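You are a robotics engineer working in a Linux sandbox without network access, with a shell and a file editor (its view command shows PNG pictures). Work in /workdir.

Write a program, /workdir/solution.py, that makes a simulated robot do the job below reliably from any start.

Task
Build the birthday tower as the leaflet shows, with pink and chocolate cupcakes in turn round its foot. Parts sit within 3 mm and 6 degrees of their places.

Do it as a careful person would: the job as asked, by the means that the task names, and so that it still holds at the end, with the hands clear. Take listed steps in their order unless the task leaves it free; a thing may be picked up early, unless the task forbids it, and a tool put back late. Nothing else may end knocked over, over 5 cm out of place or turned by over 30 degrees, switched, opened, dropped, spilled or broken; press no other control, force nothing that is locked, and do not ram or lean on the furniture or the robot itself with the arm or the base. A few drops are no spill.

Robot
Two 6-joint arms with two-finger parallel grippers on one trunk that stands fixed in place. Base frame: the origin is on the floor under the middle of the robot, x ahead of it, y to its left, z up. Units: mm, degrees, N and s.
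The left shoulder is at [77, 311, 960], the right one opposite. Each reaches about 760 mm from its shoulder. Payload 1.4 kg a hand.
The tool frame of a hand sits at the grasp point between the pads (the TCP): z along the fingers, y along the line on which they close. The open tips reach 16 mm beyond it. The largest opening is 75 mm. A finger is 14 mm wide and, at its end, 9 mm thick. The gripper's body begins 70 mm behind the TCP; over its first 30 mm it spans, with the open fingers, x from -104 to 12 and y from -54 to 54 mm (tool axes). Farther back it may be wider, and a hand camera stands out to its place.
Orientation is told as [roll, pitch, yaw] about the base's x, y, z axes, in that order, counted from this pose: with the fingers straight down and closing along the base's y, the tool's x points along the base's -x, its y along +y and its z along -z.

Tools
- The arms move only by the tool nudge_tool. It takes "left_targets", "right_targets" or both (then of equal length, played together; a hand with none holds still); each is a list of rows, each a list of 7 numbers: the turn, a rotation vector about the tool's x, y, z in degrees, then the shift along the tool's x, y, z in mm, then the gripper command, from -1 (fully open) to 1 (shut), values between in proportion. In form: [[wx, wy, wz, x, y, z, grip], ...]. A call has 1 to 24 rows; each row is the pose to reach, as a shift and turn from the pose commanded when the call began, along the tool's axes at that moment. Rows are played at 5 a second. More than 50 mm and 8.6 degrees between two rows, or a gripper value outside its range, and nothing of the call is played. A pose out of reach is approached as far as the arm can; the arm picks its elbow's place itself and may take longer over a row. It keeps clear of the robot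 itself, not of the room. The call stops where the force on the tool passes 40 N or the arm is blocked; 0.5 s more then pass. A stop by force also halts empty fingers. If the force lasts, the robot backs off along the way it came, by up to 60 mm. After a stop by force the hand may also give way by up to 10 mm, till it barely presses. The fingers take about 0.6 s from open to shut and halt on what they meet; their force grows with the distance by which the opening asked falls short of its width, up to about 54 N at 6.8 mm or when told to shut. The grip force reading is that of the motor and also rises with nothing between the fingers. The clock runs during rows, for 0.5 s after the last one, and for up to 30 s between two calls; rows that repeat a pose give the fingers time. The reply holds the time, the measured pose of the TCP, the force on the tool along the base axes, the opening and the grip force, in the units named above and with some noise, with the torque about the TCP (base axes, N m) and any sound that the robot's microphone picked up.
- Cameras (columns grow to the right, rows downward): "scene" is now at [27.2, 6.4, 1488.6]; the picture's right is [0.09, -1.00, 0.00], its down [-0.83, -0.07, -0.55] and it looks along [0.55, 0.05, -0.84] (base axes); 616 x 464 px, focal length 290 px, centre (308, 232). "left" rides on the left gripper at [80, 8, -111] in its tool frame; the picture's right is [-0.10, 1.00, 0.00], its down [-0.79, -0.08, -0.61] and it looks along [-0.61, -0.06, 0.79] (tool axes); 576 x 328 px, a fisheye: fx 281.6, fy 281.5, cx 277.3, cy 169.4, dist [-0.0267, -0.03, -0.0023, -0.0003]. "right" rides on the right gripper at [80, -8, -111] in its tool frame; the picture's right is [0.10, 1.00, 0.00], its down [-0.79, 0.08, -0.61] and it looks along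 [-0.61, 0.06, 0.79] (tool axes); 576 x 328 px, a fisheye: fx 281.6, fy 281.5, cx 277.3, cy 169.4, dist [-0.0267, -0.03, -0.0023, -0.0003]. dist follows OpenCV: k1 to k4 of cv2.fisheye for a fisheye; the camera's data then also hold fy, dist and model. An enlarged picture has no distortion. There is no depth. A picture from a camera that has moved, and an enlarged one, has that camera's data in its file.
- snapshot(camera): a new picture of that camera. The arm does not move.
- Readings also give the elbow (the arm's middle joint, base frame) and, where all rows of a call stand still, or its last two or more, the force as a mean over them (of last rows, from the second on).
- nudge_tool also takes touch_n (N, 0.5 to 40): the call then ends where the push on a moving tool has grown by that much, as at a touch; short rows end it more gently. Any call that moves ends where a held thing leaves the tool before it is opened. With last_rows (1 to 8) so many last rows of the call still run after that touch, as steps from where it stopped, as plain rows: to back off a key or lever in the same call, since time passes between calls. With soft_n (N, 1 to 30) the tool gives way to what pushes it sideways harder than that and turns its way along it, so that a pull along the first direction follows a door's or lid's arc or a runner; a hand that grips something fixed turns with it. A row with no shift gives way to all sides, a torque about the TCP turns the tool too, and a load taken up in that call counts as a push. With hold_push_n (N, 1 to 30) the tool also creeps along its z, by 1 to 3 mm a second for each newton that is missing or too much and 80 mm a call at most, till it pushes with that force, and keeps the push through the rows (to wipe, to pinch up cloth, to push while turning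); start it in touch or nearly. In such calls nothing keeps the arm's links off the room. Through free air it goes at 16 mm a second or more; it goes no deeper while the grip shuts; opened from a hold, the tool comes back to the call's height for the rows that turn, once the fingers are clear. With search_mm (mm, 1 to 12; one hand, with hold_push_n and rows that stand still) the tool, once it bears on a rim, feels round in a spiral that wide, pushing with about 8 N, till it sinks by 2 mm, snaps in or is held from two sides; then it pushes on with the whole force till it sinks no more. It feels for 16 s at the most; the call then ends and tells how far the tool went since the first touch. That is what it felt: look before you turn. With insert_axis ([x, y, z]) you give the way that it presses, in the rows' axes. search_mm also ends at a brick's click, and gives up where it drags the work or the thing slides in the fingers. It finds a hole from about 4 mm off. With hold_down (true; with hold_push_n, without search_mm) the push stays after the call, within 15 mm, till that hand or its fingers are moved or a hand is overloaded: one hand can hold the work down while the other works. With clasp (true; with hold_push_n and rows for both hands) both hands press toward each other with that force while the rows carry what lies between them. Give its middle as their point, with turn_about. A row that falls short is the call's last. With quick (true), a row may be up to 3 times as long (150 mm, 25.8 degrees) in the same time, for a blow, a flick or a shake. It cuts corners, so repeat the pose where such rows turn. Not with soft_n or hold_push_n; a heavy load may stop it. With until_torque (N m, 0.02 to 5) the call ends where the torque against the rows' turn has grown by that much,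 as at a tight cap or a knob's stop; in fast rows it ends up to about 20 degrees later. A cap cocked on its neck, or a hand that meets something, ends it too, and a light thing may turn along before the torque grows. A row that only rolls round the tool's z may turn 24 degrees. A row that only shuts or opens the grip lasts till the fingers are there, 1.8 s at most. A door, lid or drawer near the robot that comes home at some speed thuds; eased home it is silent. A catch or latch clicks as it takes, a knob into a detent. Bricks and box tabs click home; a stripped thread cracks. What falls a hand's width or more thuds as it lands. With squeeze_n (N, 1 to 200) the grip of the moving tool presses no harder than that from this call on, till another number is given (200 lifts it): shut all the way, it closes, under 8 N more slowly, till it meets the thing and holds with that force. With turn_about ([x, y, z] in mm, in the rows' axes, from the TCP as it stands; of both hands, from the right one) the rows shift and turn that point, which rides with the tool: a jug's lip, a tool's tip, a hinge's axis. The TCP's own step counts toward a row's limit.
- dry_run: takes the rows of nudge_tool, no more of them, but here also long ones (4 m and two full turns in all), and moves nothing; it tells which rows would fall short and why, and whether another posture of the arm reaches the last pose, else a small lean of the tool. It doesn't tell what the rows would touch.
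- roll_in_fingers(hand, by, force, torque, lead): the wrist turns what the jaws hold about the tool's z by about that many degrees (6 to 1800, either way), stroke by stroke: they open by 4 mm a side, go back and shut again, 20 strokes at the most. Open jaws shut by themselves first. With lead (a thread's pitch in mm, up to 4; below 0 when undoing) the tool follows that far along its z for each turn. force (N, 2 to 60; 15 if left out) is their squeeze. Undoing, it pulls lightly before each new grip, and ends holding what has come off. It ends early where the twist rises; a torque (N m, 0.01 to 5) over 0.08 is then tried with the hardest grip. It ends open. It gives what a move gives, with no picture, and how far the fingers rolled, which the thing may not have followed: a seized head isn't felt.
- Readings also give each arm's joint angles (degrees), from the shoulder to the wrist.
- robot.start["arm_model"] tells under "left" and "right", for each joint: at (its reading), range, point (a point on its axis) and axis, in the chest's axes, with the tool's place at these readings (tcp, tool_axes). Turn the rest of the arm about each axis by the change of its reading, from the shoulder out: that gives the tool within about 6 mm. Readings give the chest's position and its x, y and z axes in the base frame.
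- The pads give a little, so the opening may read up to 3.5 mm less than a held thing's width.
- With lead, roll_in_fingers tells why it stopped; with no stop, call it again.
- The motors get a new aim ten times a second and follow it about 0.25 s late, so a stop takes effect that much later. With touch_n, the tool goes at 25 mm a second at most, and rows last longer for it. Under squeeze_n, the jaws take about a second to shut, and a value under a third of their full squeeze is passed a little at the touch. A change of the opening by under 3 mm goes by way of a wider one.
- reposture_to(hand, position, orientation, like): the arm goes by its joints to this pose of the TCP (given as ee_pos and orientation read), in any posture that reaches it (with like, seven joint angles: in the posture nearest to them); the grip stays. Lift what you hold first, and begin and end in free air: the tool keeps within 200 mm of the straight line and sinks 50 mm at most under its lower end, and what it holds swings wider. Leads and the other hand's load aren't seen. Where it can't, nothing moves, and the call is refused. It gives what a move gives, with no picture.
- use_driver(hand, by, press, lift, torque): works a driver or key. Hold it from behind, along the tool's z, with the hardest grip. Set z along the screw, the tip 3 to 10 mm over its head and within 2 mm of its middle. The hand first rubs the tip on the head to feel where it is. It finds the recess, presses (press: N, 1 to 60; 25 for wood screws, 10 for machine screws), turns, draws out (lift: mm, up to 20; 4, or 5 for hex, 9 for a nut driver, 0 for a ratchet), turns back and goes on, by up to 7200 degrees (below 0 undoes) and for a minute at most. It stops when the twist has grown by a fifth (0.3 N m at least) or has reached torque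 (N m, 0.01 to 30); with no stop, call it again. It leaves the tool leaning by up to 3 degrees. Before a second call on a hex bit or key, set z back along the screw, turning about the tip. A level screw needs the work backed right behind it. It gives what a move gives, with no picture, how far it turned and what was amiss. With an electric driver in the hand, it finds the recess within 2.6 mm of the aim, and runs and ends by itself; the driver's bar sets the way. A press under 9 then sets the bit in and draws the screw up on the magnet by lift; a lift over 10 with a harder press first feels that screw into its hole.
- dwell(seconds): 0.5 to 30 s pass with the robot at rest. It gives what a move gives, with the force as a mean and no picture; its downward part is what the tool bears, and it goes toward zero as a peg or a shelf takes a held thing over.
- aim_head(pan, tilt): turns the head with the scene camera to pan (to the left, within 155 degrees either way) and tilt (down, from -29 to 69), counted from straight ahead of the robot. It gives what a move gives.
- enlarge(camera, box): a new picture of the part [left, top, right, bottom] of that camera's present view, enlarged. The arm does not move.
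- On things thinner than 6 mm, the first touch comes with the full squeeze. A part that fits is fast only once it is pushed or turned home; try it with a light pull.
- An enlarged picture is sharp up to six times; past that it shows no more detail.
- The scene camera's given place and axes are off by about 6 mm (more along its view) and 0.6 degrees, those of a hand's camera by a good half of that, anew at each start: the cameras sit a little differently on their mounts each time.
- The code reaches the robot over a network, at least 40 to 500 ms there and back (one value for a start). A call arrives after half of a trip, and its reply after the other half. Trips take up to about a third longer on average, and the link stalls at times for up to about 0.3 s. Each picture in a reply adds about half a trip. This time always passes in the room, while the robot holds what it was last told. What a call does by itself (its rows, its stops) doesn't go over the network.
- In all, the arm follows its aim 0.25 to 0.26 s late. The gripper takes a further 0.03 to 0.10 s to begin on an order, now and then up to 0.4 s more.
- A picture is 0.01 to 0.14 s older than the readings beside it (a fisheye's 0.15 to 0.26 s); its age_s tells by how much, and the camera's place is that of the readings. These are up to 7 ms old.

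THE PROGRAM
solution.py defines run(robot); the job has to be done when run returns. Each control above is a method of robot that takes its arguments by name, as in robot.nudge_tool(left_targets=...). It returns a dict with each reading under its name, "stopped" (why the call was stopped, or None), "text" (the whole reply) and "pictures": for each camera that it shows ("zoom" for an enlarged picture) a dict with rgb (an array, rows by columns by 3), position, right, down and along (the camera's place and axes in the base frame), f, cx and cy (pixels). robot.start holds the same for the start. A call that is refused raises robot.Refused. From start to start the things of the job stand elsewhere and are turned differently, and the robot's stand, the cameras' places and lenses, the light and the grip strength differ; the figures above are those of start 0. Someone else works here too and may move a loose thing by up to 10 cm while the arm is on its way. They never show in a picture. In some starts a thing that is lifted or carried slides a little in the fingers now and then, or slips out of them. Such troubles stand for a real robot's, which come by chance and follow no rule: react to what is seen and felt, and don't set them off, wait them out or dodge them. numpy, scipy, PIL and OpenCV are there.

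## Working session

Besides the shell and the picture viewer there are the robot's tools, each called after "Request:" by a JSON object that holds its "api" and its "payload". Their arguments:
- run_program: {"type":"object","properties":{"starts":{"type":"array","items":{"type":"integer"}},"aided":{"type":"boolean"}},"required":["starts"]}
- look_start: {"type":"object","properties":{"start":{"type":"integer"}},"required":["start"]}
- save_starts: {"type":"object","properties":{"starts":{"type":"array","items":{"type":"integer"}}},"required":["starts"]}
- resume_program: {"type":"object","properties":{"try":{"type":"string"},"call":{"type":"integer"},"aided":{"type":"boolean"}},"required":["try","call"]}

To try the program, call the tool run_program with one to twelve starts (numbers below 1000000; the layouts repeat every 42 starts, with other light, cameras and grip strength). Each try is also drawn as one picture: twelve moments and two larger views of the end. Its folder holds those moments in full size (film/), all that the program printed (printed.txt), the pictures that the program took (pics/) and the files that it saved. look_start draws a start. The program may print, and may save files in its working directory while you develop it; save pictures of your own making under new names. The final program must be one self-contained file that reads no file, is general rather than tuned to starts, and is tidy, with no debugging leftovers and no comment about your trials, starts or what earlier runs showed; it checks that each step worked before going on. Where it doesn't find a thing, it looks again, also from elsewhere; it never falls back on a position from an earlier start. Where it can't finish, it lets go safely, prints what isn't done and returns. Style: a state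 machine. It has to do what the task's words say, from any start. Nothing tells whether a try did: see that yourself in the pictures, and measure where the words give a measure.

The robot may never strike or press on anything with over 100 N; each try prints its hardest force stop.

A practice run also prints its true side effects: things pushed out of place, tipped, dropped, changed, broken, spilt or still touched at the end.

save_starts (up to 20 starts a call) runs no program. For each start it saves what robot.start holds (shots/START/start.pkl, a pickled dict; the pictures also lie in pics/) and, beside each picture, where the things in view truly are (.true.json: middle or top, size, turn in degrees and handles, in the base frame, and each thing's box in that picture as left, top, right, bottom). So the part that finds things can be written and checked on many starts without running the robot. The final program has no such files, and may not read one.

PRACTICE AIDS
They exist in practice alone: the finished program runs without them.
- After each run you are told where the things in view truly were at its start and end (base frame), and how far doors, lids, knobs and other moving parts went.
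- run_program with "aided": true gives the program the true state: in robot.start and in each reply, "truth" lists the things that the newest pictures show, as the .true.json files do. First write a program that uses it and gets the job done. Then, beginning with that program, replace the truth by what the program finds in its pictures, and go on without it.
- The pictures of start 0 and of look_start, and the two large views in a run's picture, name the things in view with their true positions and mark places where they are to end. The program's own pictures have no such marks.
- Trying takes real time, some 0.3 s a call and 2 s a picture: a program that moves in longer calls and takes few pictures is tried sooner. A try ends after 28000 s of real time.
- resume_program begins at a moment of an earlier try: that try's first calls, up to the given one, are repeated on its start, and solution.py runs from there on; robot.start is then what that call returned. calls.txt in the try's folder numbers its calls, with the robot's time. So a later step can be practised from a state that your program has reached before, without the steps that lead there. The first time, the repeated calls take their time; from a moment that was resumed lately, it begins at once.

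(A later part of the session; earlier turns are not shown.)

```bash
cd /workdir; cat > tmp/hd2.py <<'EOF'
import sys,glob,numpy as np,collections
for run in sorted(sum([glob.glob('/workdir/runs/'+a+'_*') for a in sys.argv[1:]],[])):
    row=[];last=None;print(run[-11:])
    for l in list(open(run+'/notes.txt'))+['0 0 HOLD end 0/0 0/0 0/0']:
        w=l.split()
        if len(w)>3 and w[2]=='CUP':cup=w[3][:4]+' '+' '.join(l[l.index('[')+1:].split()[:2])
        if len(w)>3 and w[2]=='HOLD':
            v=np.array([[float(x) for x in p.split('/')] for p in w[4:] if '/' in p])
            if w[3]!=last:
                if row:print(' ',last,name,':',*row)
                row=[];last=w[3];name=cup
            odd=np.ptp(v[2:,0])>0.4 or 'STOP' in l or v[:,0].min()<38 or v[-2,1]<0.5
            row.append('<'+' '.join(w[4:])+'>' if odd else '%.1f/%.1f'%(v[-1,0],v[2:,1].mean())+'*'*int(abs(v[1,0]-v[2,0])>0.4))
        elif 'SETBACK' in l or 'Error' in l:print('  ',l.strip()[:120])
EOF
python tmp/hd2.py 062; grep -h WEDGE runs/062*/notes.txt | cut -d' ' -f3- | sed -n '1~5p'
```

```text
062_start24
  P42.5:200 choc 472.16 173.61 : 42.4/1.4 <42.7/1.8 42.7/1.5 42.7/1.4 42.7/1.2 42.7/1.1 STOP> 42.6/1.4 42.3/1.3 42.7/1.3 42.7/0.8 42.6/0.9 42.5/1.0 42.6/0.8 42.6/0.8 42.8/1.0 42.8/1.0
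  W41.5:200 pink 484.5 251.31 : 41.3/1.4 41.3/1.1 <41.7/0.1 41.7/0.0 41.7/0.1 41.7/0.0 41.7/0.1> 41.6/1.1 41.7/1.3 <41.3/0.0 41.3/0.1 41.3/0.1 41.3/0.0 41.3/0.1> <41.4/0.1 41.4/0.0 41.4/0.0 41.4/0.2 41.4/0.0> 41.3/0.8 41.2/0.9 <41.2/0.6 41.2/0.9 41.2/0.4 41.1/0.1 41.1/0.2> <41.4/0.0 41.4/0.5 41.4/0.1 41.4/0.2 41.4/0.2> <41.0/0.3 41.0/0.2 41.0/0.3 41.0/0.1 41.0/0.5>
  P42.5:3 pink 547.07 160.55 : <42.8/0.1 42.6/1.7 42.6/1.2 41.9/1.3 41.9/1.0> 42.7/1.0 42.4/1.0 42.7/1.0 42.1/1.3 42.2/1.5 42.6/1.2 42.0/1.3 42.7/0.9 42.2/1.5 42.5/1.3 42.1/1.2
  P41.5:3 choc 560.39 237.94 : <40.5/10.0 44.8/0.1 44.8/0.9 41.6/0.0 41.7/0.9> 41.6/0.5 41.8/0.7 <42.7/5.3 41.1/0.6 41.1/0.0 41.1/0.3 41.1/1.1> 41.4/0.5 41.8/0.6 <41.7/0.4 41.7/0.0 41.7/0.6 41.7/0.4 41.8/0.8> <41.7/0.1 41.7/0.1 41.7/0.3 41.7/0.4 41.7/0.6> 41.5/0.6 41.5/0.5 41.0/0.9 <39.5/1.5 41.5/0.7 41.5/0.7 41.5/0.4 41.5/0.0>
  P42.5:200 choc 622.57 148.19 : 42.9/1.8 42.6/1.3 42.4/1.6 <42.9/1.3 42.9/0.9 42.9/1.3 42.9/1.4 42.9/1.1 STOP> 42.5/1.4 42.7/1.2 42.9/1.1 42.4/1.4 <42.6/1.5 42.6/1.1 42.6/1.3 42.6/1.4 42.6/1.0 STOP> 42.5/1.3 42.5/1.0 42.3/1.7
   625 1123 SETBACK the left arm cannot reach there
  W41.5:200 pink 635.41 224.42 : 41.0/1.2 <41.4/2.0 41.7/1.2 41.7/1.0 41.2/0.1 41.2/0.0> <41.1/0.0 41.1/0.0 41.1/0.2 41.1/0.1 41.1/0.0>
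062_start43
  P42.5:200 choc 305.8 210.23 : 42.8/1.1* 42.7/1.1 42.6/1.1* 42.7/1.2 42.1/1.2 42.7/1.2 42.8/0.9 42.5/1.1 42.1/1.1 42.8/1.2 <44.6/4.9 42.4/9.1 40.5/2.5 43.2/0.8 43.2/0.5> <46.1/0.6 41.5/4.7 44.9/0.7 42.4/0.8 42.4/1.2>
  W41.5:200 pink 308.75 289.14 : 41.9/1.4 41.7/1.3 41.4/1.3 41.5/1.3 42.0/0.9 41.7/1.2 <42.0/0.2 42.0/0.1 42.0/0.0 42.0/0.2 42.0/0.1> 41.5/1.3 <42.1/0.2 42.1/0.1 42.1/0.0 42.1/0.1 42.1/0.1> <42.0/0.1 42.0/0.1 42.0/0.1 42.0/0.0 42.0/0.0> <42.0/0.2 42.0/0.1 42.0/0.1 42.0/0.1 42.0/0.1> <41.4/0.1 41.9/0.7 41.9/0.3 41.6/0.0 41.6/1.3>
  P42.5:3 pink 381.87 206.21 : 42.0/0.8 42.2/0.9 42.4/0.6 <42.3/1.2 42.3/0.9 42.3/0.9 42.3/0.8 42.8/0.6> 42.1/1.2 <42.2/0.5 42.2/1.5 42.2/0.7 42.2/0.1 42.2/0.6> <41.1/6.6 40.1/1.2 42.6/1.3 42.5/1.1 42.5/0.8 STOP> 42.4/0.7 42.5/0.8 41.9/1.1 42.2/0.9 42.0/0.6
  P41.5:3 choc 385.69 284.98 : 40.8/1.9 41.1/0.8 41.8/0.8* 41.2/0.7 41.6/1.1 41.4/1.0 42.1/0.5 <41.6/0.0 41.9/0.8 41.9/1.2 41.9/0.2 41.7/0.1> <42.0/0.1 42.0/0.6 42.0/0.4 42.0/0.8 41.3/0.0> 41.3/0.5 <39.0/2.4 41.7/0.6 41.7/0.1 41.7/0.4 41.7/0.8> 41.3/0.8
  P42.5:200 choc 452.21 177.36 : 42.8/1.3 42.9/1.0 42.5/1.2 42.6/0.8 42.5/0.7 42.5/1.4 42.8/0.9 42.3/1.3 42.7/1.1 <42.8/0.7 42.8/1.2 42.8/0.8 42.8/0.3 42.8/1.0> 42.9/1.0 42.1/1.4*
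   667 1156 SETBACK the left hand does not come to rest in its place
  W41.5:200 pink 462. 281.28 : 41.3/1.2 41.9/1.3 <41.7/0.1 41.7/0.1 41.7/0.1 41.7/0.0 41.7/0.0> <41.7/2.3 41.7/1.3 41.7/1.2 41.7/0.9 41.3/1.0> 41.6/1.5 <41.4/0.1 41.4/0.0 41.4/0.1 41.4/0.0 41.4/0.1> <41.5/0.0 41.5/0.1 41.5/0.1 41.5/0.0 41.5/0.0> 42.0/0.9 41.2/1.3 41.6/0.9 <42.0/3.6 41.3/0.0 41.3/0.0 41.3/0.1 41.3/0.1>
  P42.5:3 choc 534.63 200.01 : 42.9/1.1* 42.5/1.2 42.5/1.3 42.0/1.2 42.0/1.2 <41.1/7.8 45.6/0.1 46.0/0.0 45.8/0.1 41.2/2.2 STOP> 42.8/0.8 42.8/0.7 42.1/1.0 42.4/0.9 42.3/0.8 42.2/0.8
WEDGE [12.38 -1.54 13.56 -0.4  -3.34 -0.08] [-0.3, -0.3, 4.3]
WEDGE [ 2.57 -0.18  2.74  0.01 -0.83 -0.01] [-0.1, 0.5, 1.4]
WEDGE [ 0.81 -0.35  1.88 -0.15 -0.47 -0.14] [0.5, -0.2, 1.4]
WEDGE [14.27 -1.51  5.72 -0.35 -3.06 -0.08] [0.3, 0.7, 3.2]
WEDGE [11.19 -2.54  3.14 -0.55 -2.74 -0.08] [0.3, 0.0, 2.4]
WEDGE [-2.67 -0.04 -2.14 -0.05  0.31 -0.19] [0.0, -0.7, 1.2]
WEDGE [11.56 -1.   10.89 -0.25 -2.64 -0.06] [0.1, 0.9, 3.7]
WEDGE [11.15 -0.89 13.54 -0.11 -2.36 -0.05] [0.2, -0.3, 4.4]
```

```bash
cd /workdir; ls; wc -l src/*.py; cat mk.sh; cat src/x_dev.py
```

```text
__pycache__
dev.py
devlib.py
ed.py
fit0.py
fitm.py
geo.py
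mk.sh
mont.py
old
pics
runs
shots
solution.py
src
start0
t1.py
t2.py
t3.py
tmp
   172 src/a_geom.py
   184 src/b_view.py
    74 src/base0.py
   251 src/c_models.py
   278 src/d_robot.py
    66 src/e_find.py
   286 src/f_space.py
   706 src/g_job.py
    18 src/x_cal.py
    94 src/x_dev.py
    60 src/x_exp1.py
    14 src/x_exp2.py
    42 src/x_fric.py
    25 src/x_poll.py
     6 src/x_skip.py
    39 src/x_sq.py
    52 src/x_t.py
  2367 total
cd /workdir && cat src/[a-k]_*.py src/x_dev.py $1 > solution.py && python -m py_compile solution.py && python -m pyflakes solution.py 2>/dev/null | grep -v -e redefinition -e experiment


# ---- development hooks
import pickle,time,traceback,io,os
NOTES=open('notes.txt','w');CALLS=[0,0.];T0=time.time();RESUME=None;VERBOSE=None
def note(*a): print(CALLS[0],'%.0f'%CALLS[1],*[np.round(x,2) if isinstance(x,(np.ndarray,float)) else x for x in a],file=NOTES,flush=True)
np.set_printoptions(precision=2,suppress=True,linewidth=220,legacy='1.25')
VIEWS=[];JOB=[None];STATES={}
def freeze(o,memo):
    if isinstance(o,Kind):return ('kind',o.name)
    if isinstance(o,_Spy):return ('robot',)
    if callable(o) and hasattr(o,'__self__'):return ('state',o.__name__)
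    if isinstance(o,dict):return ('dict',[(freeze(k,memo),freeze(v,memo)) for k,v in o.items()]) if 'rgb' not in o else ('lens',{**o,'rgb':o['rgb'].shape})
    if isinstance(o,(list,tuple,set)):return (type(o).__name__,[freeze(v,memo) for v in o])
    if type(o).__name__ in globals() and isinstance(globals()[type(o).__name__],type) and hasattr(o,'__dict__'):
        if id(o) in memo:return ('ref',id(o))
        memo[id(o)]=o;return ('obj',type(o).__name__,id(o),{k:freeze(v,memo) for k,v in o.__dict__.items()})
    if isinstance(o,cycle):return ("raw",None)
    return ('raw',o.copy() if isinstance(o,np.ndarray) else o)
def thaw(t,memo,robot):
    k=t[0]
    if k=='kind':return next(x for x in (PILLAR,PINK,CHOCOLATE,CAKE,CANDLE) if x.name==t[1])
    if k=='robot':return robot
    if k=='state':return getattr(memo['job'],t[1])
    if k=='dict':return {thaw(a,memo,robot):thaw(b,memo,robot) for a,b in t[1]}
    if k=='lens':return {**t[1],'rgb':np.zeros(t[1]['rgb'],'u1')}
    if k in('list','tuple','set'):return {'list':list,'tuple':tuple,'set':set}[k](thaw(v,memo,robot) for v in t[1])
    if k=='ref':return memo[t[1]]
    if k=='obj':
        o=memo[t[2]]=object.__new__(globals()[t[1]]);memo.setdefault('job',o)
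        for a,v in t[3].items():setattr(o,a,thaw(v,memo,robot))
        return o
    return t[1].copy() if isinstance(t[1],np.ndarray) else t[1]
def restore(run,call,robot=None,index=0):
    name,t=pickle.load(open(f'/workdir/runs/{run}/states.pkl','rb'))[call][index];j=thaw(t,{},robot);return j,name
def mark(job,state):
    note('STATE',state.__name__);STATES.setdefault(CALLS[0],[]).append((state.__name__,freeze(job,{})))
def dump():
    pickle.dump(STATES,open('states.pkl','wb'));pickle.dump(VIEWS,open('views.pkl','wb'))
def _keep(self,v,tag):
    j=JOB[0]
    VIEWS.append(dict(cam=self.name,call=CALLS[0],pose=(v.pose.p,v.pose.R),cast=self.cast,tag=tag,lens={**v.lens,'rgb':cv2.imencode('.png' if tag!='pano' else '.jpg',np.clip(v.lens['rgb'],0,255).astype('u1'))[1]},job=freeze(j,{})))
    return v
_look=Camera.look;_pano=Camera.panorama
Camera.look=lambda self,*a,**k:_keep(self,_look(self,*a,**k),'')
Camera.panorama=lambda self,*a,**k:_keep(self,_pano(self,*a,**k),'pano')
class _Spy:
    def __init__(s,r):s.r=r;s.start=r.start;s.Refused=r.Refused
    def __getattr__(s,n):
        f=getattr(s.r,n)
        def g(**k):
            r=f(**k);CALLS[0]+=1;CALLS[1]=r.get('time',CALLS[1]);s.last=r
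            for line in r.get('text','').split('\n'):
                if line and not line.startswith(('time','left_','right_','chest ','head pan','left joints allow','right joints allow','taken')) and 'times; it has' not in line:note('TEXT',line[:300])
            if r.get('stopped'):note('STOPPED',r['stopped'])
            if VERBOSE and n=='nudge_tool':note(' '.join(l for l in r['text'].split('\n') if l.startswith(VERBOSE)))
            return r
        return g
_settle=Arm.settle
def _settle2(self,goal,point=ORIGIN,*a,**k):
    n=CALLS[0];e=goal@point-self.pose@point;_settle(self,goal,point,*a,**k);note('  settle',CALLS[0]-n,e,goal@point-self.pose@point,self.pose.step_to(goal)[3:])
Arm.settle=_settle2
DROPS={};COUNT={};STOP={}
START=int(os.getcwd().split('start')[-1]) if 'start' in os.getcwd() else -1
_send=Arm.send;_carry=Job.carry;_choose=Job.choose;DROP=[None]
def carry(self):
    k=self.part.kind.name.split()[0];COUNT[k]=COUNT.get(k,0)+1;DROP[0]=DROPS.get(START,{}).get((k,COUNT[k]))
    return _carry(self)
def choose(self):
    if START in STOP and not self.layout.vacant(STEPS[STOP[START]]):return None
    return _choose(self)
Job.carry=carry;Job.choose=choose
def _send2(self,aims):
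    if DROP[0] is None:return _send(self,aims)
    f,DROP[0]=DROP[0],None;k=JOB[0].part.kind
    _send(self,aims[:max(1,int(f*len(aims)))]);note('DROP',k.name,self.pose.p)
    self.set_gap(k.width+10);self.robot.dwell(seconds=0.5);self.set_gap(0,k.squeeze)
    raise Setback('emulated slip')
Arm.send=_send2
def run(robot):
    note(os.getcwd(),START)
    spy=_Spy(robot);first=None
    if RESUME:
        JOB[0],name=restore(RESUME[0],RESUME[1],spy,*RESUME[2:]);CALLS[0]=RESUME[1];first=getattr(JOB[0],name)
        if 'patch' in globals():patch(JOB[0])
        for arm in JOB[0].arms.values():
            if arm.name+'_ee_pos' in robot.start:arm.read(robot.start)
    else:JOB[0]=Job(spy)
    try:
        if 'experiment' in globals():experiment(JOB[0])
        else:JOB[0].run(first)
    except Exception:note(traceback.format_exc());raise
    finally:dump()
    note('real',time.time()-T0,'cpu',time.process_time())
```

```bash
cd /workdir; cat src/d_robot.py
```

```text
# ---------------------------------------------------------------- cameras and arms

class Setback(Exception):
    """A step didn't work as planned; it may be tried again."""


class Gauge:
    """A Kalman filter over the errors of the joints, shoulders and camera mounts, and the stand's place."""

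    JOINTS = {'left': slice(0, 6), 'right': slice(18, 24)}
    SHOULDERS = {'left': slice(6, 12), 'right': slice(24, 30)}
    MOUNTS = {'left': slice(12, 18), 'right': slice(30, 36), 'scene': slice(36, 42)}
    STAND = slice(42, 45)
    JOINT_SCATTER = 0.08

    def __init__(self):
        arm = [1.5, 1.5, 1.5, 3, 3, 3] + [5, 4, 3, 0.4, 0.7, 0.01] + [2.2, 2.2, 6, 0.3, 0.3, 0.3]
        self.spread = np.diag(np.square(arm + arm + [5, 5, 9, 0.6, 0.6, 0.6] + [100, 100, 45]))
        self.state = np.zeros(len(self.spread))

    def stand(self, state=None):
        x, y, yaw = (self.state if state is None else state)[self.STAND]
        return upright(x, y, DECK, yaw)

    def shift_stand(self, pose, doubt):
        self.state[self.STAND] = [*pose.p[:2], pose.yaw]
        self.spread[self.STAND, self.STAND] += np.eye(3) * doubt ** 2

    def learn(self, misfit, information, joints=None):
        """Takes in one sighting; misfit(state) is the step from the expected pose to the seen one."""
        state = self.state
        for _ in range(3):
            miss = misfit(state)
            slope = np.array([miss - misfit(state + d) for d in np.eye(len(state)) * 1e-3]).T / 1e-3
            noise = np.linalg.inv(information + np.eye(6) * 1e-4) + np.diag([0.2] * 3 + [0.05] * 3) ** 2
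            if joints:
                noise += slope[:, joints] @ slope[:, joints].T * self.JOINT_SCATTER ** 2
            gain = self.spread @ slope.T @ np.linalg.inv(slope @ self.spread @ slope.T + noise)
            state = self.state + gain @ (miss + slope @ (state - self.state))
        self.state, self.spread = state, self.spread - gain @ slope @ self.spread
        if joints:
            self.spread[joints, joints] += np.eye(6) * 0.02 ** 2


class Camera:
    NARROWEST = 110     # pixels that an enlarged picture spans at the least

    def __init__(self, robot, gauge, name, picture):
        self.robot, self.gauge, self.name = robot, gauge, name
        self.lens, self.cast = picture, colour_cast(picture)
        self.mount = camera_pose(picture)

    def eye(self, state=None):
        errors = (self.gauge.state if state is None else state)[Gauge.MOUNTS[self.name]]
        return self.mount @ Pose().moved(errors)

    def look(self, centres, radius):
        """An enlarged view of the balls of this radius round the given points."""
        points = np.reshape(centres, (-1, 1, 3)) + radius * np.r_[np.eye(3), -np.eye(3)]
        pixels = to_pixels(self.lens, self.eye().inv() @ points.reshape(-1, 3))
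        frame = np.array(self.lens['rgb'].shape[1::-1])
        low, high = np.clip([pixels.min(0), pixels.max(0)], 0, frame)
        size = np.minimum(np.clip((high - low).max(), self.NARROWEST, 420), frame)
        corner = np.clip((low + high - size) / 2, 0, frame - size)
        reply = self.robot.enlarge(camera=self.name, box=[int(v) for v in (*corner, *(corner + size))])
        return View(reply['pictures']['zoom'], self.eye(), self.cast)

    def panorama(self):
        """The whole table in one sharp view, stitched from enlargements of evened brightness."""
        tile = np.array(self.lens['rgb'].shape[1::-1]) // 4
        corner = (to_pixels(self.lens, self.eye().inv() @ [480, -30, TABLE + 30]) - tile * [1.5, 1]).astype(int)
        boxes = [np.r_[corner + tile * [i, j], corner + tile * [i + 1, j + 1]] for j in range(2) for i in range(3)]
        pictures = [self.robot.enlarge(camera=self.name, box=box.tolist())['pictures']['zoom'] for box in boxes]
        tiles = [picture['rgb'].astype(np.float32) + 1 for picture in pictures]
        for k in (0, 2, 3, 4, 5):
            seam = tiles[k - 3][-1] / tiles[k][0] if k > 2 else tiles[1][:, -(k > 0)] / tiles[k][:, -(k == 0)]
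            tiles[k] *= np.median(seam)
        rgb = np.vstack([np.hstack(tiles[:3]), np.hstack(tiles[3:])])
        return View({**pictures[0], 'rgb': rgb}, self.eye(), self.cast)

    def learn_stand(self, sighting):
        seen = sighting.outline.view.pose.inv() @ sighting.pose
        self.gauge.learn(lambda state: self.gauge.stand(state).step_to(self.eye(state) @ seen),
                         sighting.information, Gauge.JOINTS.get(self.name))


class Arm(Camera):
    """An arm with its camera. Poses are true ones: joint errors and friction are made up for."""

    FRICTION = np.array([0.24, 0.72, 0.62, 0.5, 0.45, 0.33])    # degrees that a moving joint trails
    BACKLASH = np.array([0.13, 0.05, 0.05, 0.07, 0.03, 0.07])
    GIVE = np.degrees(1e-3 / np.array([80.0, 80, 80, 10, 10, 10]))    # degrees per N mm
    OPENING = 75.0
    NARROWEST = 300

    def __init__(self, robot, gauge, name):
        super().__init__(robot, gauge, name, robot.start['pictures'][name])
        self.kinematics = Kinematics(robot.start['arm_model'][name], np.array(robot.start['chest position']))
        self.base = self.kinematics.base
        self.motors, self.play, self.sag, self.friction = None, np.zeros(6), np.zeros(6), self.FRICTION
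        self.grip, self.load, self.calibrated = -1.0, None, False
        self.shunned = []       # poses at which something went wrong
        self.read(robot.start)
        self.command = self.reading
        self.mount = self.reading.inv() @ self.mount

    def read(self, reply):
        turn = Rotation.from_euler('xyz', reply[self.name + '_orientation'], degrees=True).as_matrix()
        self.reading = Pose(reply[self.name + '_ee_pos'], turn @ FINGERS_DOWN)
        self.gap = reply[self.name + '_finger_gap']
        motors = self.kinematics.joints(self.reading)
        if self.motors is not None:
            self.play = np.clip(self.play + motors - self.motors, -self.BACKLASH, self.BACKLASH)
        self.motors = motors

    def joints(self, state=None):
        return self.motors - self.play + (self.gauge.state if state is None else state)[Gauge.JOINTS[self.name]]

    def shoulder(self, state=None):
        """The slight displacement of the whole arm."""
        errors = (self.gauge.state if state is None else state)[Gauge.SHOULDERS[self.name]]
        return Pose(self.base).moved(errors) @ Pose(-self.base)

    def solve(self, p, R):
        back = self.shoulder().inv()
        return self.kinematics.solve(back @ p, back.R @ R)

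    @property
    def pose(self):
        return self.shoulder() @ self.kinematics.tool(self.joints())

    def eye(self, state=None):
        return self.shoulder(state) @ self.kinematics.tool(self.joints(state)) @ super().eye(state)

    def look(self, centres, radius):
        view = super().look(centres, radius)
        for side in (-1, 1):
            view.cover(self.pose @ ((FINGER_HULL + [0, self.gap / 2, 0]) * [1, side, 1]))
        return view

    def learn_fingers(self):
        """Finds where the camera sits from the open fingertips; False if they don't stand out."""
        model, tool = fingers_model(self.gap), self.pose
        view = super().look(tool @ [[0, -40, 10], [0, 40, 10]], 18)
        outline = Outline(view, model, tool)
        shifts = (grid(9, 1) + UP * np.arange(-18, 19, 3)[:, None, None]).reshape(-1, 3) @ view.pose.R.T
        guess = tool + shifts[outline.match(tool @ outline.points + shifts[:, None], 3).argmax()]
        sighting = Sighting(view, model, guess, [5, 5, 9, 0.3, 0.3, 0.3], (6, 4, 3), tool)
        if sighting.share < 0.6:
            return False
        seen = view.pose.inv() @ sighting.pose
        self.gauge.learn(lambda state: tool.step_to(tool @ Camera.eye(self, state) @ seen), sighting.information)
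        return True

    def droop(self, joints):
        """How far the joints must be led to bear the carried load, which is (weight, place in the tool)."""
        if self.load is None:
            return np.zeros(6)
        tool, points, axes = self.kinematics.chain(joints)
        return self.GIVE * (np.cross(axes, tool @ self.load[1] - points) @ UP) * self.load[0]

    def send(self, aims):
        """Plays a list of commanded joint angles, in rows short enough for the robot."""
        poses, last = [], self.command
        for aim in aims:
            step = last.step_to(self.kinematics.tool(aim))
            count = int(max(norm(step[:3]) / 48, norm(step[3:]) / 8.3)) + 1
            poses += [last.moved(step * (k + 1) / count) for k in range(count)]
            last = poses[-1]
        for first in range(0, len(poses), 24):
            batch = poses[first:first + 24]
            moves = [self.command.inv() @ pose for pose in batch]
            rows = [[*map(float, rotvec(m.R)), *map(float, m.p), float(self.grip)] for m in moves]
            self.command = batch[-1]
            trouble = self.play_rows(rows)
            if trouble:
                raise Setback(f'the {self.name} arm was held up: {trouble}')

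    def play_rows(self, rows, **options):
        """Returns what kept the arm from following the rows, if anything did."""
        reply = self.robot.nudge_tool(**{self.name + '_targets': rows}, **options)
        self.read(reply)
        miss = self.kinematics.tool(self.motors + self.droop(self.motors)).step_to(self.command)
        trouble = reply['stopped'] or (norm(miss[:3]) > 45 or norm(miss[3:]) > 12) and 'out of reach'
        if trouble:
            note('trouble', trouble, miss, len(rows), self.motors)
            self.sag = np.zeros(6)
        if reply['stopped'] or 'out of reach' in reply['text']:
            self.command = self.reading
        return trouble

    def follow(self, path, free=True):
        """Runs through true joint angles, leading each joint by its friction the way it moves."""
        start = self.joints()
        anchor, way, aims = start.copy(), np.zeros(6), []
        short = np.abs(np.subtract(path, start)).max(0) < 1.5
        self.friction = np.where(short, self.friction, (2 * self.friction + self.FRICTION) / 3)
        for index, joints in enumerate(path):
            ahead = path[min(index + 1, len(path) - 1)]
            moving = abs(ahead - anchor) > 0.06
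            way[moving], anchor[moving] = np.sign(ahead - anchor)[moving], ahead[moving]
            lead = self.sag + self.droop(joints)
            if not index:
                aims.append(self.motors + lead + 0.8 * self.friction * way)
            travel = joints - start - self.play + (self.BACKLASH + self.friction) * way
            aims.append(self.motors + lead + travel * abs(way))
        self.send(aims)
        if free:
            due = aims[-1] - lead - self.friction * way
            if abs(way * (due - self.motors)).max() > 0.6:
                note('lagging', way * (due - self.motors))
                self.wait()
            lag = abs(way) * (due - self.motors)
            self.sag += np.where(short, 0.3, 0.5) * lag
            self.friction = np.clip(self.friction + 0.3 * short * lag * way, 0.3 * self.FRICTION, 1.5 * self.FRICTION)

    def move(self, *goals, speed=180.0, free=True):
        """Goes through these poses in straight, eased moves."""
        path, start = [], self.pose
        for goal in goals:
            step = start.step_to(goal)
            seconds = max(norm(step[:3]) / speed, norm(step[3:]) / 28)
            if seconds > 0.004 or goal is goals[-1]:
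                ticks = np.linspace(0, 1, int(5 * seconds) + 3)[1:]
                joints, room = self.solve(*between(start, goal, ticks ** 2 * (3 - 2 * ticks)))
                if room.min() < -8:
                    raise Setback(f'the {self.name} arm cannot reach there')
                path, start = path + list(joints), goal
        self.follow(path, free)

    def settle(self, goal, point=ORIGIN, tolerance=0.8):
        """Brings a point of the tool to its goal, moving the few joints that do it most surely."""
        goal, weights = self.shoulder().inv() @ goal, np.array([1, 1, 0.6, 0.7, 0.7, 0.4])
        for patience in 1.12 ** np.arange(10):
            joints = self.joints()
            tool, points, axes = self.kinematics.chain(joints)
            miss = weights * np.r_[goal @ point - tool @ point, tool.step_to(goal)[3:]]
            if norm(miss[:3]) < tolerance * patience and norm(miss[3:]) < patience:
                return
            slope = weights[:, None] * np.c_[np.radians(np.cross(axes, tool @ point - points)), axes].T
            scatter = np.full(6, 0.1)
            scatter[2] = 0.12 / np.sin(np.radians(np.clip(joints[2] - Kinematics.STRAIGHT, 15, 90))) ** 2
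            options = []
            for subset in range(1, 64):
                used = slope * (subset >> np.arange(6) & 1)
                turn = np.linalg.lstsq(used, miss, rcond=None)[0]
                cost = ((miss - used @ turn) ** 2).sum() + ((scatter * used) ** 2).sum() + 0.05 * turn @ turn
                options.append((cost, turn))
            turn = min(options, key=lambda option: option[0])[1]
            count = int(abs(turn).max() / 0.5) + 2
            self.follow(joints + turn * np.arange(1, count + 1)[:, None] / count)
        raise Setback(f'the {self.name} hand does not come to rest in its place')

    def set_gap(self, gap, squeeze=200):
        self.grip = 1 - 2 * gap / self.OPENING
        self.play_rows([[0] * 6 + [self.grip]] * 2, squeeze_n=squeeze)

    def wait(self):
        """Gives the arm and its fingers time to come to rest."""
        self.read(self.robot.dwell(seconds=1))

    def grips(self, kind):
        """Whether the shut fingers have a part of this kind between them."""
        return -3.5 - 14 * kind.soft < self.gap - kind.width < 3

    def relax(self):
        """Stops pushing on whatever the hand bears against."""
        self.send([self.motors + self.sag + self.droop(self.joints())])

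    def rehome(self, pose):
        """Goes to a pose in free air by an absolute command, from which later rows are counted."""
        joints = self.kinematics.joints(pose)
        angles = Rotation.from_matrix(pose.R @ FINGERS_DOWN).as_euler('xyz', degrees=True)
        self.read(self.robot.reposture_to(hand=self.name, position=pose.p.tolist(), orientation=angles.tolist(),
                                          like=np.insert(joints, 2, 0).tolist()))
        self.command, self.sag = pose, np.zeros(6)
```

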